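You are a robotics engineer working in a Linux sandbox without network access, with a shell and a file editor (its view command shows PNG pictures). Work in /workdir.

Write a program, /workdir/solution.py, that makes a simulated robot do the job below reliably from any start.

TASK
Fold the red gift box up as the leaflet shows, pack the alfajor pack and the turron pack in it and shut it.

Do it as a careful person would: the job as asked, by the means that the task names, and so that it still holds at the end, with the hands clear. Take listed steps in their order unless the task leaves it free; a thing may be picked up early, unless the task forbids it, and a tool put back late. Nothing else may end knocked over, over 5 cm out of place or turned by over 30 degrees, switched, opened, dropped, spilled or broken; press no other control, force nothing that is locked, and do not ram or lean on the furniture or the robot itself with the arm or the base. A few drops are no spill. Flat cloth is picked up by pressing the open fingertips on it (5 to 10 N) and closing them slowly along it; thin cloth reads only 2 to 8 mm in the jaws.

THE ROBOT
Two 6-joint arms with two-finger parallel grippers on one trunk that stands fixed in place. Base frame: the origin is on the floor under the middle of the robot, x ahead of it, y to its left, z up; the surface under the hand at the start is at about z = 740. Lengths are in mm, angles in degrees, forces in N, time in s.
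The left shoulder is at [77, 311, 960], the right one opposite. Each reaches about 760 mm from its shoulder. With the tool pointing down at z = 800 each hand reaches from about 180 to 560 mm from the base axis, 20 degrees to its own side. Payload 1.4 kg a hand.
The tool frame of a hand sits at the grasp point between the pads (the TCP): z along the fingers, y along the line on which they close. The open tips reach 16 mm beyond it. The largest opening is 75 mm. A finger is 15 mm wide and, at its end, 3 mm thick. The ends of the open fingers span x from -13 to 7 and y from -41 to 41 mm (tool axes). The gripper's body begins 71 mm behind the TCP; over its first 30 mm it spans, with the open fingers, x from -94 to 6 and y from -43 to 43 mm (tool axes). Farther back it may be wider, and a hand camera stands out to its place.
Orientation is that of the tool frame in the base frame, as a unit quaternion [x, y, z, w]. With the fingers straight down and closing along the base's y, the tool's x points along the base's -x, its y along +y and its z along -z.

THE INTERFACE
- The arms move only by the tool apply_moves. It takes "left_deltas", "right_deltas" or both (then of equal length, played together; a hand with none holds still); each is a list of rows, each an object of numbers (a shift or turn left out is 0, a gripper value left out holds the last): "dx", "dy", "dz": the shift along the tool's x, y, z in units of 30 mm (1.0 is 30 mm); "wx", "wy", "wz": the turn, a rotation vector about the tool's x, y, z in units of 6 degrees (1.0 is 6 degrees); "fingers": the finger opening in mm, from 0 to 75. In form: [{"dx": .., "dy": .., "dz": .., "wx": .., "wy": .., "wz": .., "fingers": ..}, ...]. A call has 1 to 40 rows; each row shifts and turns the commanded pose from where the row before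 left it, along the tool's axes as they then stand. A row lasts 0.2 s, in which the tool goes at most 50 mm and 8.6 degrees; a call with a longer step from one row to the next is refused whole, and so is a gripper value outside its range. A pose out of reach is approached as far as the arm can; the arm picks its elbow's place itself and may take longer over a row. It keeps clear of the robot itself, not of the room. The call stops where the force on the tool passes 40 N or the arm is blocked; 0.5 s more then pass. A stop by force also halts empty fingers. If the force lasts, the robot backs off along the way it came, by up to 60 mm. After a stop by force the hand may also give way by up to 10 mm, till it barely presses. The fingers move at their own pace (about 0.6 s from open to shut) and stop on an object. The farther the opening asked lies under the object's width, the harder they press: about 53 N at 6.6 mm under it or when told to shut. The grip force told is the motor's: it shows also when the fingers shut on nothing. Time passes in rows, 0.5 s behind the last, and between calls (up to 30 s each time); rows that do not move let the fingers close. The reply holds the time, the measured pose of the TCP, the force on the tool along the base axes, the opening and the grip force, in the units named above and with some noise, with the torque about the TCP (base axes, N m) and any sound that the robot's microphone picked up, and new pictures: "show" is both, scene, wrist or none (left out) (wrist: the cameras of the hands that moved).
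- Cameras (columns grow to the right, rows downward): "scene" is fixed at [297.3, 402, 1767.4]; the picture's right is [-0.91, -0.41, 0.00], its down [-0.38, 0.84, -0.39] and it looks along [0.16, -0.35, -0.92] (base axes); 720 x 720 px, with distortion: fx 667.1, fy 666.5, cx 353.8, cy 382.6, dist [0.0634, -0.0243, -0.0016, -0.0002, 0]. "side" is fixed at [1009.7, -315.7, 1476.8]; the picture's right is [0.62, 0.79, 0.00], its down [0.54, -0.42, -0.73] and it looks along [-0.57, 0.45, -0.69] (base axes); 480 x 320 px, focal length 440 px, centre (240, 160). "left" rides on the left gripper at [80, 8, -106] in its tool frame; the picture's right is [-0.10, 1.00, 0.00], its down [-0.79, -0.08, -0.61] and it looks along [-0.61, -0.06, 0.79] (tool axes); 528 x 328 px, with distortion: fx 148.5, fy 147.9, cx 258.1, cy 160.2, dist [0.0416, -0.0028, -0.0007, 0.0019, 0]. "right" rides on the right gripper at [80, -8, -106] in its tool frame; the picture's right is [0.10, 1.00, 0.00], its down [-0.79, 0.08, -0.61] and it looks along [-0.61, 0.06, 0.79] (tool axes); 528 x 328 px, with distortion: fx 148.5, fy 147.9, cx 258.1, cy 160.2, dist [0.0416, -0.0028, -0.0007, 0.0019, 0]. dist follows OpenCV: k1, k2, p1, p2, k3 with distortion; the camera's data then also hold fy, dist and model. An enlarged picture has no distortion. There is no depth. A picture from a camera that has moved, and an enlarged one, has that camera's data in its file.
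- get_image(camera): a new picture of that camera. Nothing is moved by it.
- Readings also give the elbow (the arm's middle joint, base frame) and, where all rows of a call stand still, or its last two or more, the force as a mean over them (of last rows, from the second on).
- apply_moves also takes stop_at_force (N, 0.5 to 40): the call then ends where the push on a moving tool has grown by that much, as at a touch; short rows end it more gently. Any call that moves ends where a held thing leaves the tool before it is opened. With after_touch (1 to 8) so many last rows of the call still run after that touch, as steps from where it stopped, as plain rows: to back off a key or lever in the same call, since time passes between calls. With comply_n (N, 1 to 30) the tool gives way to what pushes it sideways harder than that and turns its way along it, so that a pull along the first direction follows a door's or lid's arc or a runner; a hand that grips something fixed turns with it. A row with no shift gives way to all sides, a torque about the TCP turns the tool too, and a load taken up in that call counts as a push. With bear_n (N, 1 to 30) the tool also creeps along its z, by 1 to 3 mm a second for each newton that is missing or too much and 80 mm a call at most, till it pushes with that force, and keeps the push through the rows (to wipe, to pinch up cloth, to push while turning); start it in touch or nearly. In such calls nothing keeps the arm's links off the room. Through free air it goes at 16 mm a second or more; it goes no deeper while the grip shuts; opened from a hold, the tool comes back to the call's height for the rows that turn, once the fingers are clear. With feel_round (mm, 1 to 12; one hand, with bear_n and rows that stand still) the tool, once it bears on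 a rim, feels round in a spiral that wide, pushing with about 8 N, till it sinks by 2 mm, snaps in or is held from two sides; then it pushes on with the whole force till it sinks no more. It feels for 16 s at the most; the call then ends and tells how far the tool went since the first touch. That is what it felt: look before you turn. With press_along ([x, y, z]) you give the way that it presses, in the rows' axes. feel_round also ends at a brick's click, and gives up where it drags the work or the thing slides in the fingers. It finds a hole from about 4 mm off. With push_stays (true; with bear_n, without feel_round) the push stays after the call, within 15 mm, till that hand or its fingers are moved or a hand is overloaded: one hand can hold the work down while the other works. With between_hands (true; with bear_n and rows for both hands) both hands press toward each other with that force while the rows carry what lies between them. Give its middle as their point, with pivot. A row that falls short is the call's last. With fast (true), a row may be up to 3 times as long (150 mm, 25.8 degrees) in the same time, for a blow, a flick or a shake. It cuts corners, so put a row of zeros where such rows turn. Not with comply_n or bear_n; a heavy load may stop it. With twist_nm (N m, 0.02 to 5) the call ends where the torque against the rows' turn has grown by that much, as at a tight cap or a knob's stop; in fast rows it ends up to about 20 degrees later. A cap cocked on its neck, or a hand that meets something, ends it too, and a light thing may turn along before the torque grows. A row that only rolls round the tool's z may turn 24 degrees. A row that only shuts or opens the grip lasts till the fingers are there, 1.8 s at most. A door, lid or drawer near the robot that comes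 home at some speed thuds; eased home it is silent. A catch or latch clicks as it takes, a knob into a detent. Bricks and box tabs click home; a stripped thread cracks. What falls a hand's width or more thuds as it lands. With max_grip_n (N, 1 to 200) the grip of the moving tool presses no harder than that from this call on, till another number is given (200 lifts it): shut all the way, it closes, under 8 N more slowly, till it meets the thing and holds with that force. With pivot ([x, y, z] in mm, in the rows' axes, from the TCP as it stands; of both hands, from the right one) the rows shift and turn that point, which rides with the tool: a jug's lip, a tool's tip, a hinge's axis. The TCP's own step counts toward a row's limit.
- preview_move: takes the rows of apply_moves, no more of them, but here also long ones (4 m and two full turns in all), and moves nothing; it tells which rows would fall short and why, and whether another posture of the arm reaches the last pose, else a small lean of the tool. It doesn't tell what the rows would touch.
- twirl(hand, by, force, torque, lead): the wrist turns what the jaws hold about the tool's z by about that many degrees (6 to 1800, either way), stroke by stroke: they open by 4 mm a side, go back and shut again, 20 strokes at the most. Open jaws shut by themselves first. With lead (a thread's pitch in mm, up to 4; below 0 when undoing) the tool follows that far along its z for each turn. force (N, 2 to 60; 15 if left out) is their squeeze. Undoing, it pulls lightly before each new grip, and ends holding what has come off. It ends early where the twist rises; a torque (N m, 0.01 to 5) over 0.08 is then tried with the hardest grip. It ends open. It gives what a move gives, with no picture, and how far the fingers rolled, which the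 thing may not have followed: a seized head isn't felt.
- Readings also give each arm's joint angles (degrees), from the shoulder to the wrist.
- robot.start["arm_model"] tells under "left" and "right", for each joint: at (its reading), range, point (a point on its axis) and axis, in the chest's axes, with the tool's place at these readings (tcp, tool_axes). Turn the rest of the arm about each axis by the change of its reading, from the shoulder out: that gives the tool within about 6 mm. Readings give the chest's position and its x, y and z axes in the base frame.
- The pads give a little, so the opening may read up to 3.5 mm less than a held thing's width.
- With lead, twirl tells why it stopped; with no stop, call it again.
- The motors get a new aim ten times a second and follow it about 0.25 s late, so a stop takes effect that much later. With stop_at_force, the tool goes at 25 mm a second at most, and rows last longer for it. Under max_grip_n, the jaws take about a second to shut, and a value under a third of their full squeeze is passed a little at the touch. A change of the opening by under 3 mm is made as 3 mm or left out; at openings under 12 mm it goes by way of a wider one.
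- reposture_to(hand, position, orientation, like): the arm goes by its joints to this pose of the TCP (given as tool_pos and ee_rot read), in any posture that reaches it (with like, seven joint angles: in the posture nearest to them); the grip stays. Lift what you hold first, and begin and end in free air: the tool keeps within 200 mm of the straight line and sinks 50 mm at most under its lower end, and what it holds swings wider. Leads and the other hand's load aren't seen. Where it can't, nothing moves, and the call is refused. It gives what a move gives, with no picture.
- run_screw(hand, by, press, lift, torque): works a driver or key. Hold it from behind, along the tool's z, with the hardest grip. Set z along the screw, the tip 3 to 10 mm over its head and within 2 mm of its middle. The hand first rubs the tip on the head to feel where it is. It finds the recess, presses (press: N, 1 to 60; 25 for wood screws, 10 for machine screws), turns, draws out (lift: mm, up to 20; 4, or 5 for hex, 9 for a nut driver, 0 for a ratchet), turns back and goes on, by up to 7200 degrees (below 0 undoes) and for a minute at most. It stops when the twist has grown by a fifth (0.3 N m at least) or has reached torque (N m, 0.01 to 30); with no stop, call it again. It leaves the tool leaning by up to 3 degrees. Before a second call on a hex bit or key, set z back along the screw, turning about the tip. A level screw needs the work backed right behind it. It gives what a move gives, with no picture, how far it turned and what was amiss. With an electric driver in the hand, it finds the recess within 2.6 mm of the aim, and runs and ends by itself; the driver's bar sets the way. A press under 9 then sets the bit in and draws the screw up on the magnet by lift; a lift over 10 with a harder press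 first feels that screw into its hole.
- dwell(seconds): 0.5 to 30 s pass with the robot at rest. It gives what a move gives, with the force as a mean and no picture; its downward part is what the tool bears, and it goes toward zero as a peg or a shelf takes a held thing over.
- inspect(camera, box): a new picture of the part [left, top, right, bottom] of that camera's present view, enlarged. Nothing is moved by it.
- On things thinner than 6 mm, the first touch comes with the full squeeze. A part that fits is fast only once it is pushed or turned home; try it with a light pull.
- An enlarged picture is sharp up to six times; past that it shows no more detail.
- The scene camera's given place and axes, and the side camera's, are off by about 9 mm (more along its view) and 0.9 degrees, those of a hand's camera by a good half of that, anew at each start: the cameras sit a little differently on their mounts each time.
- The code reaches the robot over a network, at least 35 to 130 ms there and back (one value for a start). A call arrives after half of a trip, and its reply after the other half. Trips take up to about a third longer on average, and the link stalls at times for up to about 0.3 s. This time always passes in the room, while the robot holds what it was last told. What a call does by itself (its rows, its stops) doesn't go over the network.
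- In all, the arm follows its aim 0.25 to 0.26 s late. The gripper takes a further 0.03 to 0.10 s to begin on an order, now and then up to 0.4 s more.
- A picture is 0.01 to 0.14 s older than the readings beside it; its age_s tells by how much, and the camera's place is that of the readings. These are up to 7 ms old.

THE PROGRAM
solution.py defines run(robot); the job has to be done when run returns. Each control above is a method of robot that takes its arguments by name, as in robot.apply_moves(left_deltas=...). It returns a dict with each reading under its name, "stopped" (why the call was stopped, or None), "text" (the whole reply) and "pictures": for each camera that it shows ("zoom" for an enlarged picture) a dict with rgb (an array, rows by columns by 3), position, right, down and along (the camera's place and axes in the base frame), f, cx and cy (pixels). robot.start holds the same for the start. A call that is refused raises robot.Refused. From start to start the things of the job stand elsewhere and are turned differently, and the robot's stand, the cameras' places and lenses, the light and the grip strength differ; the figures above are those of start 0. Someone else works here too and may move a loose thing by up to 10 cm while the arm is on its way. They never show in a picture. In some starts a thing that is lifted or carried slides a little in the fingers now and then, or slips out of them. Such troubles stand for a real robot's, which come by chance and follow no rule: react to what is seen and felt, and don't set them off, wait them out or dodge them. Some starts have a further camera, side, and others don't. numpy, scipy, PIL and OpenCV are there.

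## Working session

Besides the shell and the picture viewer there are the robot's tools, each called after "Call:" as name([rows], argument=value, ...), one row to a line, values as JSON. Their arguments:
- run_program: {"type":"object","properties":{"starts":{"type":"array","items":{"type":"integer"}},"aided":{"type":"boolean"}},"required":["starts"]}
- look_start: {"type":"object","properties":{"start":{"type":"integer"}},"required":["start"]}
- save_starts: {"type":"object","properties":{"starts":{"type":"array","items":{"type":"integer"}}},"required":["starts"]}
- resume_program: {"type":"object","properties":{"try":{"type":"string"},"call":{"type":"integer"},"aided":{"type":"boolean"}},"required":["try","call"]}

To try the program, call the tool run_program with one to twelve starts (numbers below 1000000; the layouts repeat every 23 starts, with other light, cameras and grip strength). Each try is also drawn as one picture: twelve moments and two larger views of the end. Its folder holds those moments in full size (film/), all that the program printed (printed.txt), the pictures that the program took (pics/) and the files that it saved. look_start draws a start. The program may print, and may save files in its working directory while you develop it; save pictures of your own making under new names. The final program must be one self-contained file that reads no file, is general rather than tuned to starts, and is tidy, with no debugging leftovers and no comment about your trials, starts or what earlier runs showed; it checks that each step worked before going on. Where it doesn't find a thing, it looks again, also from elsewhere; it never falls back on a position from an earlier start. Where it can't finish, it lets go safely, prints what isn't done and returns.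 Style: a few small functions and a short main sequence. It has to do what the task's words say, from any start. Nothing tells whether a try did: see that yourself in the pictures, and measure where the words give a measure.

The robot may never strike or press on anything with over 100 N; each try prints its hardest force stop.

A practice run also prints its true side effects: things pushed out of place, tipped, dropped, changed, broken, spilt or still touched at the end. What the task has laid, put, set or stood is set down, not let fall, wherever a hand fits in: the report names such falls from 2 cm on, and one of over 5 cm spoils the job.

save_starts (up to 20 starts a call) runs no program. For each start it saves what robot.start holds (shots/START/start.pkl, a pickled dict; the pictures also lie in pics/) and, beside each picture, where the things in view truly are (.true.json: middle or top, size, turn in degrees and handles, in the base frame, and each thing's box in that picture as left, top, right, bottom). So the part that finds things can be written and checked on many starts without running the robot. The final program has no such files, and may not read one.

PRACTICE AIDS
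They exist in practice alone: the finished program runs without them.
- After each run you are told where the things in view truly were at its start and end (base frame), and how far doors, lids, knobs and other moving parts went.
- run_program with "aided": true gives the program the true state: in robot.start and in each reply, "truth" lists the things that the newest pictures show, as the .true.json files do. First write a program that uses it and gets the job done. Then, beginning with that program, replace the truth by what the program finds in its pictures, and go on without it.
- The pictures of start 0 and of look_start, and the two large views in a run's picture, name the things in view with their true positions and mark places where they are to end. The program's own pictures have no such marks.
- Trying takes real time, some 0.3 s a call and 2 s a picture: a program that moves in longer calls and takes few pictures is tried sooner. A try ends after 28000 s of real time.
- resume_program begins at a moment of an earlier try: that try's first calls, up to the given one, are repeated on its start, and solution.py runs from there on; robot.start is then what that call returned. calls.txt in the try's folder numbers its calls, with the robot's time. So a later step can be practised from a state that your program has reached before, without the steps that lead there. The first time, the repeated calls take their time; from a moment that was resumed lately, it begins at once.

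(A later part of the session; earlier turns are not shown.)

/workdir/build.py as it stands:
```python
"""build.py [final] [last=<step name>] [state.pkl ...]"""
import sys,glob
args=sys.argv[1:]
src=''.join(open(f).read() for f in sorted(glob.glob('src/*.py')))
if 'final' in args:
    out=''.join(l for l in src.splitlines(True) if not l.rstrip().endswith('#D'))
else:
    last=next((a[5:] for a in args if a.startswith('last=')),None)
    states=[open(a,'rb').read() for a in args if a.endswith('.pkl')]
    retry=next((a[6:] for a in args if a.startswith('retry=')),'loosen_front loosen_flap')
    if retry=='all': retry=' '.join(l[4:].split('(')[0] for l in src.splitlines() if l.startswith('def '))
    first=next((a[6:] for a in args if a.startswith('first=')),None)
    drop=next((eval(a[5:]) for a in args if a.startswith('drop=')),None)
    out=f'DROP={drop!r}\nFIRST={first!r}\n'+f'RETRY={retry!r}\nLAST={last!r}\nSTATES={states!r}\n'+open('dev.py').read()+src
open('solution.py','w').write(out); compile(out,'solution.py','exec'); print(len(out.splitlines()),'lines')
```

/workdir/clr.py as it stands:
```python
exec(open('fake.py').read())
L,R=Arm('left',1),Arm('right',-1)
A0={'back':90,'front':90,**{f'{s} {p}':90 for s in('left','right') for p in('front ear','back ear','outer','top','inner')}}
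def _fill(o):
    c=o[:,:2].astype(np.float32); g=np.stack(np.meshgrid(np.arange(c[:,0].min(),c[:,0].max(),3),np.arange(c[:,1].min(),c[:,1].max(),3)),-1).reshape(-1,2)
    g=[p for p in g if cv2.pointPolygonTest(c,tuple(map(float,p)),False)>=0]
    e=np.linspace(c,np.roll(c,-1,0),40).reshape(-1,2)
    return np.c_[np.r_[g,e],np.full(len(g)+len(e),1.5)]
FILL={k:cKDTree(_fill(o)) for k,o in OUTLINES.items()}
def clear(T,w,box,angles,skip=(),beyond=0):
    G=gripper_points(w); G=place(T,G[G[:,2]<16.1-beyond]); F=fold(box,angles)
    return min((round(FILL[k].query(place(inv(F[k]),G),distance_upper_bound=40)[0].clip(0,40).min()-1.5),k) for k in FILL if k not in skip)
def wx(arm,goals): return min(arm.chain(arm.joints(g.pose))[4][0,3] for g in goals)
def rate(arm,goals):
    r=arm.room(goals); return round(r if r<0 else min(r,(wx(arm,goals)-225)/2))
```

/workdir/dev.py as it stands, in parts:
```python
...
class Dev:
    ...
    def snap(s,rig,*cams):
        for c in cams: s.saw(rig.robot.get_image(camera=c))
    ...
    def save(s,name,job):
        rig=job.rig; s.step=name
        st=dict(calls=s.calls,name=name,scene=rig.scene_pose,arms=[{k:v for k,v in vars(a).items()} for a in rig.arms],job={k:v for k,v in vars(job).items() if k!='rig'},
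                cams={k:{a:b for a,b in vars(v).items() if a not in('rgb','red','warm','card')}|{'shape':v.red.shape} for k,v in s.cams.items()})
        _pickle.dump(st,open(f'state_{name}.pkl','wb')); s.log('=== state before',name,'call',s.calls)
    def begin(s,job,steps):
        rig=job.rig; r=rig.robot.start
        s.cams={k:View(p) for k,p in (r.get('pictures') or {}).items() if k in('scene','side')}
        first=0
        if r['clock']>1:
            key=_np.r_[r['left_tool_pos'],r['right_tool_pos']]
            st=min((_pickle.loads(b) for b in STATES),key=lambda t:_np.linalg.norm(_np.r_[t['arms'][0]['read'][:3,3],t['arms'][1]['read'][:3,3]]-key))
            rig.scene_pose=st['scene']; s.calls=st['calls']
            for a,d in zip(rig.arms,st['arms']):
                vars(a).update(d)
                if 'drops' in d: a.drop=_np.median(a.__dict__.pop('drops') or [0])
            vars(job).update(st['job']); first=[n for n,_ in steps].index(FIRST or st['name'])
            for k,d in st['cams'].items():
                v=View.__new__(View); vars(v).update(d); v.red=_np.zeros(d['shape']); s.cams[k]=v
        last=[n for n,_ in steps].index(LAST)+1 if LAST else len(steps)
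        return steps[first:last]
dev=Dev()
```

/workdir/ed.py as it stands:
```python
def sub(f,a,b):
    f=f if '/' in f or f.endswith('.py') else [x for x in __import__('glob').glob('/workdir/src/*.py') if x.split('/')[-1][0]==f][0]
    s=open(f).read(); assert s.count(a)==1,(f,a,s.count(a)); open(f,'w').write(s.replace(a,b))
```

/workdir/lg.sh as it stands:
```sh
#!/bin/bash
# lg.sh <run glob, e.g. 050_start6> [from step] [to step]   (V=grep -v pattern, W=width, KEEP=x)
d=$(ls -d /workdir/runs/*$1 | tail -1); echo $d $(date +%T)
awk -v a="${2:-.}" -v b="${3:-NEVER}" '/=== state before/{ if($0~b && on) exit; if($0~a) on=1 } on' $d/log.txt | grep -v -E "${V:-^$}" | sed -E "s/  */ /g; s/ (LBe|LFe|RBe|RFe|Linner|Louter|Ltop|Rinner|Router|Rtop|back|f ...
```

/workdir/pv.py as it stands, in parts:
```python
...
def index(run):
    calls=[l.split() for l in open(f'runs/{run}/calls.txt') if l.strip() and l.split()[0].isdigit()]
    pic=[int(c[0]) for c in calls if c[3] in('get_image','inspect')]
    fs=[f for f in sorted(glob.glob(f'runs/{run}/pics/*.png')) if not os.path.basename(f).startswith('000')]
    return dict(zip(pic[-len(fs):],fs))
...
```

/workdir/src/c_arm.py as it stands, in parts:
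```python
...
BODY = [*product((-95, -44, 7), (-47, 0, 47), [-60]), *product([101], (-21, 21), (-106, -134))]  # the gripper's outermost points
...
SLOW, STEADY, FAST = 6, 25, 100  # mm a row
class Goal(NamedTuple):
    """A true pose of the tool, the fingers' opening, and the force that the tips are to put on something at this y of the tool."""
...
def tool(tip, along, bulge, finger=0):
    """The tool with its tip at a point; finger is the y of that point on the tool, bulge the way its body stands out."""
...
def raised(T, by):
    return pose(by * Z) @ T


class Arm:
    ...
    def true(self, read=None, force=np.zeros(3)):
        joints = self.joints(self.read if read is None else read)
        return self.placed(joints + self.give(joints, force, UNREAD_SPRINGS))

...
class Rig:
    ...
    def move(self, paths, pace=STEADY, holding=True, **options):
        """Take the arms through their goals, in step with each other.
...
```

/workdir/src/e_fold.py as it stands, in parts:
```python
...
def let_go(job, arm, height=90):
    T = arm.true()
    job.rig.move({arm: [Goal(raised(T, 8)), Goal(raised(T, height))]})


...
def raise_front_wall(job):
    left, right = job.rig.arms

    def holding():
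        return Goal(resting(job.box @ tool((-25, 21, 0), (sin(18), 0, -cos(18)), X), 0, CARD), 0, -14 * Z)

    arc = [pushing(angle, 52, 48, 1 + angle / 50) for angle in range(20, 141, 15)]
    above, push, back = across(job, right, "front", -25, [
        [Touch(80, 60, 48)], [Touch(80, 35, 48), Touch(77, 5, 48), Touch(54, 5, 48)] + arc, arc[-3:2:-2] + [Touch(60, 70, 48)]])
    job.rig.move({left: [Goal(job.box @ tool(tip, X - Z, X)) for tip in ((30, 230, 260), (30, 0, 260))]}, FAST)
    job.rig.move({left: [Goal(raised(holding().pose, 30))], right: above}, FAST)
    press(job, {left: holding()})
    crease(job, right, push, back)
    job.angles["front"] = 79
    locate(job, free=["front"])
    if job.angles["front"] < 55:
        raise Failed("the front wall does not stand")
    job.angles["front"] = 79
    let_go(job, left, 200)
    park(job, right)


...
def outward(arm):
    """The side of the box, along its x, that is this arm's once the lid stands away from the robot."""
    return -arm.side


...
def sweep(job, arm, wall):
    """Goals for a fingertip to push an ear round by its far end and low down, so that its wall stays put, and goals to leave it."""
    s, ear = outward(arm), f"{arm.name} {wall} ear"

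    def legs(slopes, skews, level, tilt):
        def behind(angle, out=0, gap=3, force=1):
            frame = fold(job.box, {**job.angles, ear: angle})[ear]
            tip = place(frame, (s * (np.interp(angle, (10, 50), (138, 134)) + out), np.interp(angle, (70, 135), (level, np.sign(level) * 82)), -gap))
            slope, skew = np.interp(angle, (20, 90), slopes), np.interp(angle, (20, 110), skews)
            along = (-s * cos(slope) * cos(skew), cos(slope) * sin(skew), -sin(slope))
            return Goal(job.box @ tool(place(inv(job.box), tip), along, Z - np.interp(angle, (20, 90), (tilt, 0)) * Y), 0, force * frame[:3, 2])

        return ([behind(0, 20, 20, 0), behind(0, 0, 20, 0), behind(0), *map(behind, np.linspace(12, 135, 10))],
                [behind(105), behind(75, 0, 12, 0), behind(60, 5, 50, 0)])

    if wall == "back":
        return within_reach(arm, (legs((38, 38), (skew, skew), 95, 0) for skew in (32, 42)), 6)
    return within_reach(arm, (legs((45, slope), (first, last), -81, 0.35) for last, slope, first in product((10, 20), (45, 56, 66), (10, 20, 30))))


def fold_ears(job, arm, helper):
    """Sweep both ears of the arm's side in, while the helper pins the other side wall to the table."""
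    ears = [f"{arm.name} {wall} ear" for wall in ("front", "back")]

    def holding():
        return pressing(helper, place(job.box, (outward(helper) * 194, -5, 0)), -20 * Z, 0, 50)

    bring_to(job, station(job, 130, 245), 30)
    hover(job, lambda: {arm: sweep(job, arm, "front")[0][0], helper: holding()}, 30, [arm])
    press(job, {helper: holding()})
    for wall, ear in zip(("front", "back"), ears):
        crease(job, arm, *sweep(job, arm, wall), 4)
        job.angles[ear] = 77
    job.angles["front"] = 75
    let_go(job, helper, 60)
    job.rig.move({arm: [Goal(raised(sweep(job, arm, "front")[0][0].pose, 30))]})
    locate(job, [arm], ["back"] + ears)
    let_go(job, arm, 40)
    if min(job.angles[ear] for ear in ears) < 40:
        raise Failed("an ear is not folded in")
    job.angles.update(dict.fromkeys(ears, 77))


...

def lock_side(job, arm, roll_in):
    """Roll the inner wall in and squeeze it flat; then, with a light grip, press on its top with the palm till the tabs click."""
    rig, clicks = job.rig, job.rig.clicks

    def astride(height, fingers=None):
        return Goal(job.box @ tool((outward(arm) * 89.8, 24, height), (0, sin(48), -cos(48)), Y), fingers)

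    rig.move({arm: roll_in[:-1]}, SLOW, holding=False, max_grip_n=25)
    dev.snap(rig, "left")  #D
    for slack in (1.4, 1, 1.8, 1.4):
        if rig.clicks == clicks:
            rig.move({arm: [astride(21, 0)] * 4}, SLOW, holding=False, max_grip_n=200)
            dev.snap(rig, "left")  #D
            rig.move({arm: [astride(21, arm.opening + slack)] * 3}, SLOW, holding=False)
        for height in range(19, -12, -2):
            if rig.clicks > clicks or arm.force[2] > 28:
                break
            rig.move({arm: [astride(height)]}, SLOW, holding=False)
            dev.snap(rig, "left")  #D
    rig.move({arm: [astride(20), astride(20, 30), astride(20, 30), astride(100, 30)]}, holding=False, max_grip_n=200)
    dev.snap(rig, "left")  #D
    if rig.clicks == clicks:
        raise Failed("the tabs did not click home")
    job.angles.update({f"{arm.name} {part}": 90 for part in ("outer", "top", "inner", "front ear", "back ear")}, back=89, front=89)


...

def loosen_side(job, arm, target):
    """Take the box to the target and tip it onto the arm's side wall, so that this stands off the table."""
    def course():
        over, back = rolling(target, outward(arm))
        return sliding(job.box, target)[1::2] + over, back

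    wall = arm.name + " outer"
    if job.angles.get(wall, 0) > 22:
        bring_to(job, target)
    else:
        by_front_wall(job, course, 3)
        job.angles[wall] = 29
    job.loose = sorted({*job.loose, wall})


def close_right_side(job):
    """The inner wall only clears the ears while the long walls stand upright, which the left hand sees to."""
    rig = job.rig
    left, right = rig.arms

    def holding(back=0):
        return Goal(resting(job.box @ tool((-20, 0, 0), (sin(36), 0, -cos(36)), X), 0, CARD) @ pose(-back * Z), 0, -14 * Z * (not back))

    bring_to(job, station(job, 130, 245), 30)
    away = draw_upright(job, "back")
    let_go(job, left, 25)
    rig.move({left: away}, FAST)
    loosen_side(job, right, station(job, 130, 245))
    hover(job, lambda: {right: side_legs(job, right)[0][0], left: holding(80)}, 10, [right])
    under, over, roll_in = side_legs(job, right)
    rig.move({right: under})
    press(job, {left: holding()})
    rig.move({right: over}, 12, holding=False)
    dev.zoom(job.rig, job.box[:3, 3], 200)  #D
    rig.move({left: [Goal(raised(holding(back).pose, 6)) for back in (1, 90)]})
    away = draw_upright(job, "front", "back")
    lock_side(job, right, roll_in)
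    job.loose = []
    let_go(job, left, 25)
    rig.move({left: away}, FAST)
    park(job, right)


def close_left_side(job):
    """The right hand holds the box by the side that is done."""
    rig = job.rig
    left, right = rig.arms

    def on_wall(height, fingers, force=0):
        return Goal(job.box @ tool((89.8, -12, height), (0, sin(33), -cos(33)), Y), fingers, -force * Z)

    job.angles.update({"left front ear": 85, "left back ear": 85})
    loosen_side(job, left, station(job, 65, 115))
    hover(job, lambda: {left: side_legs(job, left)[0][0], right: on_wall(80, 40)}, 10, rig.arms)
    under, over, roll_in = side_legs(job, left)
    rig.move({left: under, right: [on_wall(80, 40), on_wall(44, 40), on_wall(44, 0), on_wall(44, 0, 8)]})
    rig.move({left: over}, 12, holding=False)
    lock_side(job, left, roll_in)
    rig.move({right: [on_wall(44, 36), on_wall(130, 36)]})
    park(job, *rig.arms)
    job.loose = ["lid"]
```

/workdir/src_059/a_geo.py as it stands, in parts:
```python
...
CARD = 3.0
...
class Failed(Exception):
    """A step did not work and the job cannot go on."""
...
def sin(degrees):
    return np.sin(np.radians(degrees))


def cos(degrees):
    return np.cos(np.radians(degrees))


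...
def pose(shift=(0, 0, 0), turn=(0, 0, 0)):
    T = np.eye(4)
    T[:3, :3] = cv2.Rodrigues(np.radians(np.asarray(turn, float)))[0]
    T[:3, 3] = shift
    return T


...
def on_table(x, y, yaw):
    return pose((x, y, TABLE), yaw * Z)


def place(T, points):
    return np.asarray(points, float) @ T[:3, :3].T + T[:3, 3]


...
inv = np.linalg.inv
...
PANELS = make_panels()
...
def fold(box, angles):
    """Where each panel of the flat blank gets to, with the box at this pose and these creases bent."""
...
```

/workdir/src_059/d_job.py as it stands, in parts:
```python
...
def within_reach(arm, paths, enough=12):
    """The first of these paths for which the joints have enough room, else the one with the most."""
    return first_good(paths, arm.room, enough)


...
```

```bash
cd /workdir && export OMP_NUM_THREADS=1 && cat > t70.py <<'E'
exec(open('clr.py').read())
class J: pass
job=J(); job.box=on_table(435,130,-85)
def legs(arm,slopes,skews,tilts,level=95,wall='back',gap0=20,out0=20):
    s, ear = outward(arm), f"{arm.name} {wall} ear"
    def behind(angle, out=0, gap=3, force=1):
        frame = fold(job.box, {**job.angles, ear: angle})[ear]
        tip = place(frame, (s * (np.interp(angle, (10, 50), (138, 134)) + out), np.interp(angle, (70, 135), (level, np.sign(level) * 82)), -gap))
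        slope, skew = np.interp(angle, (20, 90), slopes), np.interp(angle, (20, 110), skews)
        along = (-s * cos(slope) * cos(skew), cos(slope) * sin(skew), -sin(slope))
        return angle,Goal(job.box @ tool(place(inv(job.box), tip), along, Z - np.interp(angle, (20, 90), tilts) * Y), 0, force * frame[:3, 2])
    return [behind(0, out0, gap0, 0), behind(0, 0, gap0, 0), behind(0), *map(behind, np.linspace(12, 135, 10)),behind(105), behind(75, 0, 12, 0), behind(60, 5, 50, 0)]
for arm in (L,R):
  for slopes,skews,tilts in [((38,38),(32,32),(0,0)),((38,38),(42,42),(0,0)),((38,38),(32,32),(.35,0)),((38,38),(32,32),(.35,.35)),((38,38),(32,32),(.7,.35)),((33,38),(32,32),(0,0)),((30,36),(32,32),(.35,.2)),((30,36),(25,32),(.35,.2))]:
    job.angles={'back':78,'front':75,arm.name+' front ear':77}
    G=legs(arm,slopes,skews,tilts)
    print(arm.name,slopes,skews,tilts,'room',rate(arm,[g for _,g in G]),'low',round(min(place(g.pose,BODY)[:,2].min() for _,g in G)-740))
    for back,wing in((78,0),(86,0),(78,40)):
        out=[]
        for a,g in G:
            A={**job.angles,'back':back,arm.name+' wing':wing,arm.name+' back ear':a}
            c=clear(g.pose,0,job.box,A,skip=[k for k in FILL if k not in('lid',arm.name+' wing')]); out.append(c[0])
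        print('    ',back,wing,out)
    print('     rest',[ (lambda c:f'{c[0]}{c[1].split()[-1][0]}')(clear(g.pose,0,job.box,{**job.angles,arm.name+' back ear':a},skip=['lid',arm.name+' wing',arm.name+' back ear'])) for a,g in G])
E
python3 t70.py
```

```text
left (38, 38) (32, 32) (0, 0) room 31 low 27
     78 0 [13, -1, 10, 8, 14, 21, 22, 26, 28, 30, 29, 25, 20, 29, 26, 32]
     86 0 [-1, -1, 0, 3, 7, 2, 7, 7, 8, 7, 7, 4, 0, 7, 9, 21]
     78 40 [11, -1, -1, 8, 2, 8, 5, 1, 3, -1, -1, 0, 0, -1, 1, 26]
     rest ['33o', '33o', '29o', '30o', '32o', '34o', '36o', '34e', '24e', '14e', '5e', '4e', '7e', '7e', '36e', '32i']
left (38, 38) (42, 42) (0, 0) room 31 low 27
     78 0 [14, -1, 13, 13, 17, 24, 29, 31, 33, 35, 34, 30, 25, 34, 32, 37]
     86 0 [-1, -1, 0, 3, 10, 4, 9, 14, 13, 13, 12, 9, 4, 12, 15, 21]
     78 40 [3, 0, 0, 5, 3, 8, 8, 2, 8, 1, 3, 5, 6, 3, 3, 22]
     rest ['33o', '29i', '29o', '30o', '32o', '34o', '36o', '28e', '17e', '7e', '2e', '7e', '10e', '2e', '30e', '32t']
left (38, 38) (32, 32) (0.35, 0) room 31 low 27
     78 0 [10, 1, 14, 23, 30, 33, 34, 35, 32, 30, 29, 25, 20, 29, 32, 33]
     86 0 [9, -1, 1, 7, 11, 13, 13, 13, 11, 7, 7, 4, 0, 7, 11, 19]
     78 40 [10, -1, 3, 1, 5, 7, 8, 7, 2, -1, -1, 0, 0, -1, 7, 24]
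     rest ['35o', '34o', '29o', '30o', '32o', '34o', '35o', '34e', '24e', '14e', '5e', '4e', '7e', '7e', '35e', '32i']
left (38, 38) (32, 32) (0.35, 0.35) room 31 low 27
     78 0 [10, 1, 14, 23, 32, 38, 38, 38, 38, 38, 38, 38, 36, 38, 38, 38]
     86 0 [9, -1, 1, 7, 12, 19, 25, 30, 33, 34, 32, 29, 23, 33, 31, 26]
     78 40 [10, -1, 3, 1, 7, 11, 14, 17, 18, 17, 15, 14, 10, 15, 18, 22]
     rest ['35o', '34o', '29o', '30o', '32o', '34o', '35o', '30e', '21e', '13e', '6e', '1e', '0e', '7e', '31e', '32i']
left (38, 38) (32, 32) (0.7, 0.35) room 18 low 27
     78 0 [26, 16, 29, 36, 38, 38, 38, 38, 38, 38, 38, 38, 36, 38, 38, 38]
     86 0 [10, 0, 14, 23, 29, 32, 34, 35, 34, 34, 32, 29, 23, 33, 34, 32]
     78 40 [8, -1, 8, 16, 21, 23, 23, 23, 20, 17, 15, 14, 10, 15, 22, 28]
     rest ['37o', '36o', '30o', '30o', '32o', '34o', '31e', '27e', '21e', '13e', '6e', '1e', '0e', '7e', '29e', '32i']
left (33, 38) (32, 32) (0, 0) room 19 low 15
     78 0 [22, 4, 16, 18, 21, 26, 26, 28, 29, 30, 29, 25, 20, 29, 28, 36]
     86 0 [9, 1, 2, 9, 12, 7, 10, 10, 9, 7, 7, 4, 0, 7, 10, 25]
     78 40 [21, 4, 6, 14, 11, 13, 7, 2, 3, -1, -1, 0, 0, -1, 1, 30]
     rest ['33o', '33i', '29o', '30o', '32o', '34i', '35i', '34e', '24e', '14e', '5e', '4e', '7e', '7e', '36e', '32i']
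left (30, 36) (32, 32) (0.35, 0.2) room 10 low 6
     78 0 [25, 11, 24, 32, 38, 38, 38, 38, 38, 38, 38, 38, 36, 38, 38, 38]
     86 0 [20, 5, 9, 18, 23, 24, 25, 27, 28, 26, 26, 23, 18, 26, 25, 29]
     78 40 [24, 4, 14, 14, 17, 17, 17, 16, 14, 12, 10, 9, 7, 11, 15, 33]
     rest ['34o', '34o', '28o', '29o', '31o', '33o', '35o', '32e', '23e', '14e', '6e', '0e', '-1e', '7e', '33e', '32i']
left (30, 36) (25, 32) (0.35, 0.2) room 10 low 6
     78 0 [26, 11, 23, 32, 38, 38, 38, 38, 38, 38, 38, 38, 36, 38, 38, 38]
     86 0 [22, 4, 10, 18, 22, 23, 24, 26, 27, 26, 26, 23, 18, 26, 25, 29]
     78 40 [29, 9, 15, 16, 18, 17, 17, 15, 13, 11, 10, 9, 7, 11, 14, 33]
     rest ['35o', '34o', '29o', '29o', '31o', '33o', '35o', '33e', '24e', '15e', '6e', '0e', '-1e', '7e', '34e', '32i']
right (38, 38) (32, 32) (0, 0) room 31 low 27
     78 0 [13, -1, 10, 8, 14, 21, 22, 26, 28, 30, 29, 25, 20, 29, 26, 32]
     86 0 [-1, -1, 0, 4, 7, 2, 7, 7, 8, 7, 7, 4, 0, 7, 9, 21]
     78 40 [11, -1, -1, 8, 2, 8, 5, 1, 3, -1, -1, 0, 0, -1, 1, 26]
     rest ['33o', '33o', '29o', '30o', '32o', '34o', '36o', '34e', '24e', '14e', '5e', '4e', '7e', '7e', '36e', '32i']
right (38, 38) (42, 42) (0, 0) room 31 low 27
     78 0 [14, -1, 13, 13, 17, 24, 29, 31, 33, 35, 34, 30, 25, 34, 32, 37]
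     86 0 [-1, -1, 0, 3, 10, 4, 9, 14, 13, 13, 12, 9, 4, 12, 15, 21]
     78 40 [3, 0, 0, 5, 3, 8, 8, 2, 8, 1, 3, 5, 6, 3, 3, 22]
     rest ['33o', '29i', '29o', '30o', '32o', '34o', '36o', '28e', '17e', '7e', '2e', '7e', '10e', '2e', '30e', '32i']
right (38, 38) (32, 32) (0.35, 0) room 31 low 27
     78 0 [10, 1, 14, 23, 30, 33, 34, 35, 32, 30, 29, 25, 20, 29, 32, 33]
     86 0 [9, 0, 1, 7, 11, 13, 13, 13, 11, 7, 7, 4, 0, 7, 11, 19]
     78 40 [10, -1, 3, 1, 5, 7, 8, 7, 2, -1, -1, 0, 0, -1, 7, 24]
     rest ['35o', '34o', '29o', '30o', '32o', '34o', '35o', '34e', '24e', '14e', '5e', '4e', '7e', '7e', '35e', '32i']
right (38, 38) (32, 32) (0.35, 0.35) room 31 low 27
     78 0 [10, 1, 14, 23, 32, 38, 38, 38, 38, 38, 38, 38, 36, 38, 38, 38]
     86 0 [9, 0, 1, 7, 12, 19, 25, 30, 33, 34, 32, 29, 23, 33, 31, 26]
     78 40 [10, -1, 3, 1, 7, 11, 14, 17, 18, 17, 15, 14, 10, 15, 18, 22]
     rest ['35o', '34o', '29o', '30o', '32o', '34o', '35o', '30e', '21e', '13e', '6e', '1e', '0e', '7e', '31e', '32i']
right (38, 38) (32, 32) (0.7, 0.35) room 31 low 27
     78 0 [26, 16, 29, 36, 38, 38, 38, 38, 38, 38, 38, 38, 36, 38, 38, 38]
     86 0 [10, 0, 14, 23, 29, 32, 34, 35, 34, 34, 32, 29, 23, 33, 34, 32]
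     78 40 [8, -1, 8, 16, 21, 23, 23, 23, 20, 17, 15, 14, 10, 15, 22, 28]
     rest ['37o', '36o', '30o', '30o', '32o', '34o', '31e', '27e', '21e', '13e', '6e', '1e', '0e', '7e', '29e', '32i']
right (33, 38) (32, 32) (0, 0) room 19 low 15
     78 0 [22, 4, 16, 18, 21, 26, 26, 28, 29, 30, 29, 25, 20, 29, 28, 36]
     86 0 [9, 1, 2, 9, 12, 7, 10, 10, 9, 7, 7, 4, 0, 7, 10, 25]
     78 40 [21, 4, 6, 14, 11, 13, 7, 2, 3, -1, -1, 0, 0, -1, 1, 30]
     rest ['33o', '33i', '29o', '30o', '32o', '34i', '35i', '34e', '24e', '14e', '5e', '4e', '7e', '7e', '36e', '32i']
right (30, 36) (32, 32) (0.35, 0.2) room 10 low 6
     78 0 [25, 11, 24, 32, 38, 38, 38, 38, 38, 38, 38, 38, 36, 38, 38, 38]
     86 0 [20, 5, 9, 18, 23, 24, 25, 27, 28, 26, 26, 23, 18, 26, 25, 29]
     78 40 [24, 4, 14, 14, 17, 17, 17, 16, 14, 12, 10, 9, 7, 11, 15, 33]
     rest ['34o', '34o', '28o', '29o', '31o', '33o', '35o', '32e', '23e', '14e', '6e', '0e', '-1e', '7e', '33e', '32i']
right (30, 36) (25, 32) (0.35, 0.2) room 10 low 6
     78 0 [26, 11, 23, 32, 38, 38, 38, 38, 38, 38, 38, 38, 36, 38, 38, 38]
     86 0 [22, 4, 10, 18, 22, 23, 24, 26, 27, 26, 26, 23, 18, 26, 25, 29]
     78 40 [29, 9, 15, 16, 18, 17, 17, 15, 13, 11, 10, 9, 7, 11, 14, 33]
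     rest ['35o', '34o', '29o', '29o', '32o', '33o', '35o', '33e', '24e', '15e', '6e', '0e', '-1e', '7e', '34e', '32i']
```

```bash
cd /workdir && export OMP_NUM_THREADS=1 && sed -i 's/^  for slopes,skews,tilts in .*/  for slopes,skews,tilts,gap0 in [((36,38),(32,32),(.7,.15),15),((36,38),(38,34),(.7,.15),15),((36,38),(32,32),(.6,.2),14)]:/; s/G=legs(arm,slopes,skews,tilts)/G=legs(arm,slopes,skews,tilts,gap0=gap0)/; s/for arm in (L,R):/for arm in (L,):/' t70.py && python3 t70.py
```

```text
left (36, 38) (32, 32) (0.7, 0.15) room 20 low 26
     78 0 [32, 20, 30, 37, 38, 38, 38, 38, 38, 38, 38, 38, 33, 38, 38, 38]
     86 0 [16, 6, 16, 25, 30, 31, 31, 30, 26, 20, 19, 16, 11, 20, 26, 29]
     78 40 [14, 0, 9, 18, 23, 23, 20, 17, 12, 8, 7, 7, 4, 7, 13, 24]
     rest ['34o', '34o', '30o', '30o', '32o', '34o', '35e', '30e', '23e', '14e', '6e', '0e', '0e', '7e', '33e', '32i']
left (36, 38) (38, 34) (0.7, 0.15) room 30 low 26
     78 0 [29, 19, 28, 36, 38, 38, 38, 38, 38, 38, 38, 38, 33, 38, 38, 38]
     86 0 [13, 5, 16, 25, 31, 33, 32, 31, 26, 20, 19, 16, 11, 20, 27, 28]
     78 40 [9, 0, 7, 16, 22, 22, 21, 18, 13, 9, 8, 8, 6, 8, 14, 23]
     rest ['34o', '33o', '30o', '30o', '32o', '34o', '34e', '29e', '21e', '13e', '5e', '0e', '1e', '6e', '31e', '32i']
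left (36, 38) (32, 32) (0.6, 0.2) room 26 low 26
     78 0 [28, 18, 27, 35, 38, 38, 38, 38, 38, 38, 38, 38, 35, 38, 38, 38]
     86 0 [13, 2, 12, 21, 27, 29, 29, 30, 29, 25, 24, 21, 16, 24, 27, 29]
     78 40 [12, -1, 4, 13, 18, 20, 19, 17, 13, 10, 9, 8, 6, 9, 14, 24]
     rest ['33o', '33o', '29o', '30o', '32o', '34o', '35o', '30e', '23e', '14e', '6e', '0e', '0e', '8e', '32e', '32i']
```

```bash
cd /workdir && cat > /tmp/e2.py <<'E'
from ed import sub
s=open('src/e_fold.py').read()
a=s.index('def lock_side'); b=s.index('def loosen_side')
s=s[:a]+'''def ear_legs(job):
    """Goals for the left hand to come in over its ears, and to draw each long wall upright with a finger's edge on that ear's top corner."""
    def legs(skew):
        def on_ear(wall, angle, lift=0, force=0):
            side = PANELS[wall][2][1]
            corner = -94, side * (43 + 60.7 * cos(angle) - 30.3 * sin(angle)), CARD / 2 + 60.7 * sin(angle) + 30.3 * cos(angle) + lift
            return Goal(job.box @ tool(corner, (cos(41), skew, -sin(41)), -Z) @ pose((40, 0, 39)), 20, -force * Z)

        def draw(wall):
            start = min(job.angles[wall], 83)
            return [on_ear(wall, start, 14), on_ear(wall, start), *(on_ear(wall, angle, 0, 10) for angle in np.linspace(start, 96, 8))]

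        above = [Goal(job.box @ tool((-115, -20, 170), (cos(45), skew, -sin(45)), bulge), 20) for bulge in (Z, -Z)]
        return above + [on_ear("front", 80, 25)], draw("front"), draw("back")

    return dict(zip(("over", "front", "back"), within_reach(job.rig.left, map(legs, (0.1, 0.2, 0, 0.3, -0.1)), 6)))


def draw_upright(job, *walls):
    """From over the ears, draw these long walls upright; the hand keeps hold of the last."""
    arm = job.rig.left
    for wall in walls:
        job.rig.move({arm: [Goal(raised(arm.true(), 12)), *ear_legs(job)[wall]]}, 12, holding=False)
        dev.snap(job.rig, "left")  #D
        if arm.force[2] < 4:
            raise Failed(f"the finger missed the {wall} wall's ear")
        job.angles[wall] = 83


def leave_ears(job):
    let_go(job, job.rig.left, 25)
    job.rig.move({job.rig.left: ear_legs(job)["over"][1::-1]}, FAST)


def lock_side(job, arm, roll_in, tabs, walls=()):
    """Roll the inner wall in and squeeze it flat; then ease the grip and press on its top with the palm till so many tabs have clicked in all.

    The ears of these walls would jam under the top if they were not drawn upright once more.
    """
    rig = job.rig

    def astride(height, fingers=None, force=0):
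        return Goal(job.box @ tool((outward(arm) * 89.8, 24, height), (0, sin(48), -cos(48)), Y), fingers, -force * Z)

    rig.move({arm: roll_in[:-1]}, SLOW, holding=False, max_grip_n=25)
    dev.snap(rig, "left")  #D
    for again, slack in enumerate((1.4, 1, 1.8)):
        if rig.clicks >= tabs:
            break
        with suppress(Failed):
            rig.move({arm: [astride(21, 0)] * 4}, SLOW, holding=False, max_grip_n=200)
            dev.snap(rig, "left")  #D
            rig.move({arm: [astride(21, arm.opening + slack)] * 3}, SLOW, holding=False)
            draw_upright(job, *walls[:again + 1])
            for force in range(3, 40, 3):
                if rig.clicks < tabs and arm.force[2] < 28:
                    rig.move({arm: [astride(max(15, 21 - force / 2), None, force)]}, SLOW, holding=False)
                    dev.snap(rig, "left")  #D
    rig.move({arm: [astride(21), astride(21, 30), astride(21, 30), astride(100, 30)]}, holding=False)
    dev.snap(rig, "left")  #D
    if rig.clicks < tabs:
        raise Failed("the tabs did not click home")
    job.angles.update({f"{arm.name} {part}": 90 for part in ("outer", "top", "inner", "front ear", "back ear")}, back=89, front=89)


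'''+s[b:]
open('src/e_fold.py','w').write(s)
sub('e','''    away = draw_upright(job, "back")
    let_go(job, left, 25)
    rig.move({left: away}, FAST)
''','''    rig.move({left: ear_legs(job)["over"]}, FAST)
    draw_upright(job, "back")
    leave_ears(job)
''')
sub('e','''    away = draw_upright(job, "front", "back")
    lock_side(job, right, roll_in)
    job.loose = []
    let_go(job, left, 25)
    rig.move({left: away}, FAST)
''','''    rig.move({left: ear_legs(job)["over"]}, FAST)
    draw_upright(job, "front", "back")
    lock_side(job, right, roll_in, 2, ("front", "back"))
    job.loose = []
    leave_ears(job)
''')
sub('e','lock_side(job, left, roll_in)','lock_side(job, left, roll_in, 4)')
sub('e','Z - np.interp(angle, (20, 90), (tilt, 0)) * Y)','Z - np.interp(angle, (20, 20 + 180 * tilt), (tilt, 0)) * Y)')
sub('e','''([behind(0, 20, 20, 0), behind(0, 0, 20, 0), behind(0),''','''([behind(0, 20, 17, 0), behind(0, 0, 17, 0), behind(0),''')
sub('e','legs((38, 38), (skew, skew), 95, 0) for skew','legs((36, 38), (skew, skew), 95, 0.65) for skew')
sub('e','for ear in ears) < 40:','for ear in ears) < 65:')
sub('e','for angle in range(20, 141, 15)]','for angle in range(20, 149, 16)]')
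E
PYTHONPATH=. python3 /tmp/e2.py && grep -n "clicks" dev.py; sed -i "s/st=dict(calls=s.calls,name=name,/st=dict(calls=s.calls,name=name,clicks=rig.clicks,/; s/rig.scene_pose=st\['scene'\];/rig.scene_pose=st['scene']; rig.clicks=st.get('clicks',2*(st['name']=='close_left_side'));/" dev.py && python3 build.py last=close_left_side retry=none runs/058_start97/state_close_right_side.pkl runs/059_start112/state_close_right_side.pkl runs/059_start111/state_fold_left_ears.pkl runs/059_start120/state_close_left_side.pkl; grep "state before close_left" runs/059_start120/log.txt
```

```text
1699 lines
[247 400s] === state before close_left_side call 247
```

Call:
resume_program(try="058_start97", call=197, aided=true)

```text
start 97: the program ran to its end; ended at 450 s after 91 calls; force stops 0; side effects: sweet box left back ear is still touched; picture: runs/063_start97/film.png
truly, at the start (base frame, mm): red gift box middle [436.0, 165.0, 741.0], turned -73.0 degrees; alfajor pack middle [379.0, -212.0, 758.0], turned -73.0 degrees; red gift box inside top [439.0, 166.0, 743.0], turned -73.0 degrees; turron pack middle [464.0, -186.0, 758.0], turned -73.0 degrees; red gift box front wall middle [348.0, 139.0, 741.0], turned to 0.0 degrees (shut 90.0, open 0.0); red gift box right front ear middle [382.0, 28.0, 741.0], turned to -0.0 degrees (shut 90.0, open 0.0); red gift box left front ear middle [316.0, 251.0, 741.0], turned to -0.0 degrees (shut 90.0, open 0.0); red gift box right outer wall middle [471.0, 44.0, 741.0], turned to -0.0 degrees (shut 90.0, open 0.0); red gift box left outer wall middle [400.0, 286.0, 741.0], turned to -0.0 degrees (shut 90.0, open 0.0); red gift box right wall top middle [482.0, 10.0, 741.0], turned to 0.0 degrees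 (shut 90.0, open 0.0); red gift box left wall top middle [389.0, 320.0, 741.0], turned to 0.0 degrees (shut 90.0, open 0.0); red gift box back wall middle [523.0, 191.0, 741.0], turned to -0.0 degrees (shut 90.0, open 0.0); red gift box right inner wall middle [492.0, -24.0, 741.0], turned to 0.0 degrees (shut 90.0, open 0.0); red gift box left inner wall middle [379.0, 354.0, 741.0], turned to 0.0 degrees (shut 90.0, open 0.0); red gift box right back ear middle [555.0, 79.0, 741.0], turned to 0.0 degrees (shut 90.0, open 0.0); red gift box left back ear middle [489.0, 302.0, 741.0], turned to 0.0 degrees (shut 90.0, open 0.0)
truly, at the end (base frame, mm): red gift box middle [421.0, 141.0, 741.0], turned -86.0 degrees; alfajor pack middle [379.0, -212.0, 758.0], turned -73.0 degrees; red gift box inside top [425.0, 141.0, 743.0], turned -86.0 degrees; turron pack middle [464.0, -177.0, 758.0], turned -73.0 degrees; red gift box right wall top middle [428.0, 47.0, 809.0], turned to 49.0 degrees (shut 90.0, open 0.0); red gift box right lid wing middle [487.0, 40.0, 864.0], turned to -2.0 degrees (shut 90.0, open 0.0); red gift box right inner wall middle [426.0, 76.0, 793.0], turned to 78.0 degrees (shut 90.0, open 0.0); red gift box left back ear middle [446.0, 237.0, 772.0], turned to 81.0 degrees (shut 90.0, open 0.0); red gift box right outer wall middle [428.0, 46.0, 774.0], turned to 86.5 degrees (shut 90.0, open 0.0); red gift box right back ear middle [460.0, 54.0, 772.0], turned to 89.4 degrees (shut 90.0, open 0.0); red gift box back wall middle [479.0, 145.0, 774.0], turned to 91.5 degrees (shut 90.0, open 0.0); red gift box left lid wing middle [470.0, 251.0, 864.0], turned to -0.7 degrees (shut 90.0, open 0.0); red gift box lid middle [478.0, 145.0,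 864.0], turned to -1.0 degrees (shut 90.0, open 0.0); red gift box left front ear middle [374.0, 233.0, 777.0], turned to 78.4 degrees (shut 90.0, open 0.0); red gift box right front ear middle [389.0, 48.0, 777.0], turned to 88.7 degrees (shut 90.0, open 0.0); red gift box left outer wall middle [411.0, 267.0, 742.0], turned to 0.3 degrees (shut 90.0, open 0.0)
truly, parts that move: red gift box front wall turns from 90 (shut) to 0 (open) degrees: 0 at the start, 0 to 92.3 on the way, 82.9 at the end; red gift box right front ear turns from 90 (shut) to 0 (open) degrees: -0 at the start, -0 to 110.6 on the way, 88.7 at the end; red gift box left front ear turns from 90 (shut) to 0 (open) degrees: -0 at the start, -0 to 88.2 on the way, 78.4 at the end; red gift box right outer wall turns from 90 (shut) to 0 (open) degrees: -0 at the start, -0 to 95.8 on the way, 86.5 at the end; red gift box left outer wall turns from 90 (shut) to 0 (open) degrees: -0 at the start, -0 to 0.4 on the way, 0.3 at the end; red gift box right wall top turns from 90 (shut) to 0 (open) degrees: 0 at the start, 0 to 71 on the way, 49 at the end; red gift box left wall top turns from 90 (shut) to 0 (open) degrees: 0 at the start, -0.3 to 0 on the way, -0.2 at the end; red gift box back wall turns from 90 (shut) to 0 (open) degrees: -0 at the start, -0 to 92.3 on the way, 91.5 at the end
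Stopped while close_right_side: the tabs did not click home. Not done: close_right_side, close_left_side.
```

```bash
cd /workdir && for r in 063; do W=150 ./lg.sh "${r}_*" | sed -E 's/truth \(.*\) /truth /; s/ (LBe|LFe)=[0-9]+//g' | awk '/w 47/{on=1} on' | head -90; done
```

```text
[220 371s] R tip [471.2 71. 806.1] off [-0.1 1.4 -0.3] F [0. -1.5 2.9] w 47.3 g 0
[221 371s] truth back=69 front=72 RBe=112 RFe=111 Rinner=27 Router=96 Rtop=52
[222 373s] L tip [429.4 213.6 824.6] off [-2.1 -0.4 -0.8] F [0.3 -0.5 -1.2] w 0.0 g 45
[223 376s] L tip [417.7 177.9 835.1] off [-1.2 -0.5 -1.3] F [-0.4 0.3 0.7] w 19.9 g 0
[224 380s] L tip [437.4 179.8 807.4] off [1.4 -0.4 3.8] F [-0.6 1.6 14.1] w 19.9 g 0
[225 380s] truth back=68 RBe=99 Rinner=32 Rtop=54
[226 384s] L tip [452.3 180.3 810.4] off [3.3 -1.4 6.9] F [-1. 2.3 15.4] w 19.9 g 0
[227 384s] truth Rinner=32 Rtop=55
[228 389s] R tip [470.6 66.7 761.7] off [-1.3 1.7 0.2] F [0.4 -0.7 1.7] w 32.8 g 0
[229 389s] truth front=83 Rtop=67
[230 390s] R tip [473.2 53.7 760.7] off [0.3 -1.2 -0.3] F [-0.6 -1.7 0.8] w 8.4 g 38
[231 390s] truth front=83 Rinner=112 Rtop=68
[232 392s] R tip [473.6 55.3 762.1] off [0.6 0.3 1.1] F [0.2 0.6 2.4] w 9.5 g 2
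[233 396s] L tip [433. 177.8 809.6] off [-3. -2.5 6. ] F [-0.2 2.1 15.9] w 20.2 g 1
[234 396s] truth Rinner=112 Rtop=68
[235 397s] R tip [473.2 56.8 761.9] off [0.2 1.9 2.4] F [-0.6 -1.5 7.9] w 9.5 g 2
[236 397s] truth Rinner=112 Rtop=68
[237 398s] R tip [474.8 58. 763.9] off [1.9 3.1 5.9] F [1. 1. 13.1] w 9.5 g 1
[238 398s] truth Rinner=112 Rtop=68
[239 399s] R tip [474.2 57.9 762.6] off [1.2 3. 6.1] F [-4. -2.9 19.9] w 9.8 g 2
[240 399s] truth Rinner=111 Rtop=69
[241 401s] R tip [474.6 60.1 764.3] off [1.6 5.2 9.3] F [-3.2 -1.1 26.6] w 9.8 g 3
[242 401s] truth Rinner=110 Rtop=69
[243 402s] R tip [474.1 57.9 762.3] off [1.2 3. 7.3] F [-3.2 -4.6 27.2] w 9.8 g 3
[244 402s] truth Rinner=109 Rtop=70
[245 403s] R tip [472.1 55.1 757.2] off [-0.9 0.2 2.2] F [-3.9 -4.2 27.5] w 10.1 g 4
[246 403s] truth Rinner=109 Rtop=70
[247 404s] R tip [472.7 55.1 756.7] off [-0.3 0.2 1.7] F [-0.5 -1.9 29.5] w 9.8 g 4
[248 404s] truth Rinner=109 Rtop=70
[249 408s] R tip [474.4 53.7 761.2] off [1.4 -1.2 0.2] F [-0.5 -1.6 0. ] w 8.4 g 60
[250 408s] truth Rinner=111 Rtop=69
[251 410s] R tip [474.1 54.4 761.2] off [1.1 -0.5 0.2] F [0.1 -0.4 0.2] w 9.2 g 2
[252 414s] L tip [423.3 174.9 809.5] off [-12.7 -5.4 6. ] F [-5.5 1.3 17.5] w 20.7 g 3
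[253 414s] truth back=83 Rinner=113 Rtop=67
[254 418s] L tip [452.5 181.1 810.1] off [3.5 -0.6 6.6] F [-0.9 3.4 15.3] w 19.9 g 0
[255 418s] truth Rinner=113 Rtop=67
[256 419s] R tip [473.9 56.9 762.9] off [0.9 2. 3.4] F [0. 0.3 7. ] w 9.2 g 3
[257 419s] truth Rinner=113 Rtop=67
[258 420s] R tip [473.5 56.4 761.5] off [0.6 1.5 3.5] F [-2.2 -3.3 12.6] w 9.2 g 4
[259 420s] truth Rinner=112 Rtop=68
[260 422s] R tip [474.4 57.2 762.1] off [1.4 2.3 5.6] F [-3.2 -3. 18.4] w 9.2 g 3
[261 422s] truth Rinner=112 Rtop=68
[262 423s] R tip [475. 59.2 764.2] off [2.1 4.3 9.2] F [-1.7 -1.3 25.8] w 9.5 g 3
[263 423s] truth Rinner=111 Rtop=69
[264 424s] R tip [474.9 57.9 762.6] off [2. 3. 7.6] F [-3.7 -3.4 27.1] w 9.5 g 4
[265 424s] truth Rinner=110 Rtop=69
[266 425s] R tip [472.5 56.5 758.4] off [-0.5 1.5 3.4] F [-1.5 -1.7 28.2] w 9.5 g 3
[267 425s] truth Rinner=110 Rtop=70
[268 429s] R tip [473.1 55.4 761. ] off [0.2 0.5 -0. ] F [-0.6 -0.4 0.6] w 8.4 g 60
[269 429s] truth Rinner=109 Rtop=71
[270 431s] R tip [472.6 55.7 761.5] off [-0.3 0.8 0.5] F [0.5 0.3 0.3] w 10.1 g 1
[271 435s] L tip [431.6 178.1 809.6] off [-4.4 -2.2 6. ] F [-1.4 1.9 14.9] w 20.2 g 1
[272 435s] truth Rinner=111 Rtop=68
[273 440s] L tip [450.7 180.6 809. ] off [1.7 -1. 5.4] F [-1.6 2.3 11.4] w 19.9 g 0
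[274 440s] truth Rinner=111 Rtop=68
[275 441s] R tip [473.9 56.1 762.5] off [1. 1.2 3. ] F [-2.1 -0.6 9.6] w 10.1 g 2
[276 441s] truth Rinner=111 Rtop=68
[277 442s] R tip [473.1 55.6 761.7] off [0.2 0.7 3.7] F [-4.4 -4.5 14.1] w 10.1 g 2
[278 442s] truth Rinner=110 Rtop=69
[279 443s] R tip [473.9 57.3 763.3] off [1. 2.4 6.8] F [-4.4 -4.4 21.6] w 10.4 g 3
[280 443s] truth Rinner=109 Rtop=70
[281 445s] R tip [475.2 58.8 764.5] off [2.3 3.9 9.5] F [-2.5 -0.5 24.6] w 10.1 g 1
[282 445s] truth front=83 Rinner=109 Rtop=70
[283 446s] R tip [475.2 56.9 763.2] off [2.2 2. 8.2] F [-4.4 -2.8 27.4] w 10.1 g 2
[284 446s] truth front=83 Rinner=108 Rtop=71
[285 447s] R tip [472.8 53.8 757.1] off [-0.2 -1.1 2.1] F [-4.5 -4.8 28. ] w 10.4 g 3
[286 447s] truth front=83 Rinner=108 Rtop=71
[287 450s] R tip [470. 55.5 835.8] off [-3. 0.6 -4.2] F [-0.1 -0.4 -0.3] w 30.2 g 0
[288 450s] truth Rinner=78 Rwing=-2 Rtop=49
[288 450s] FAILED close_right_side the tabs did not click home
```

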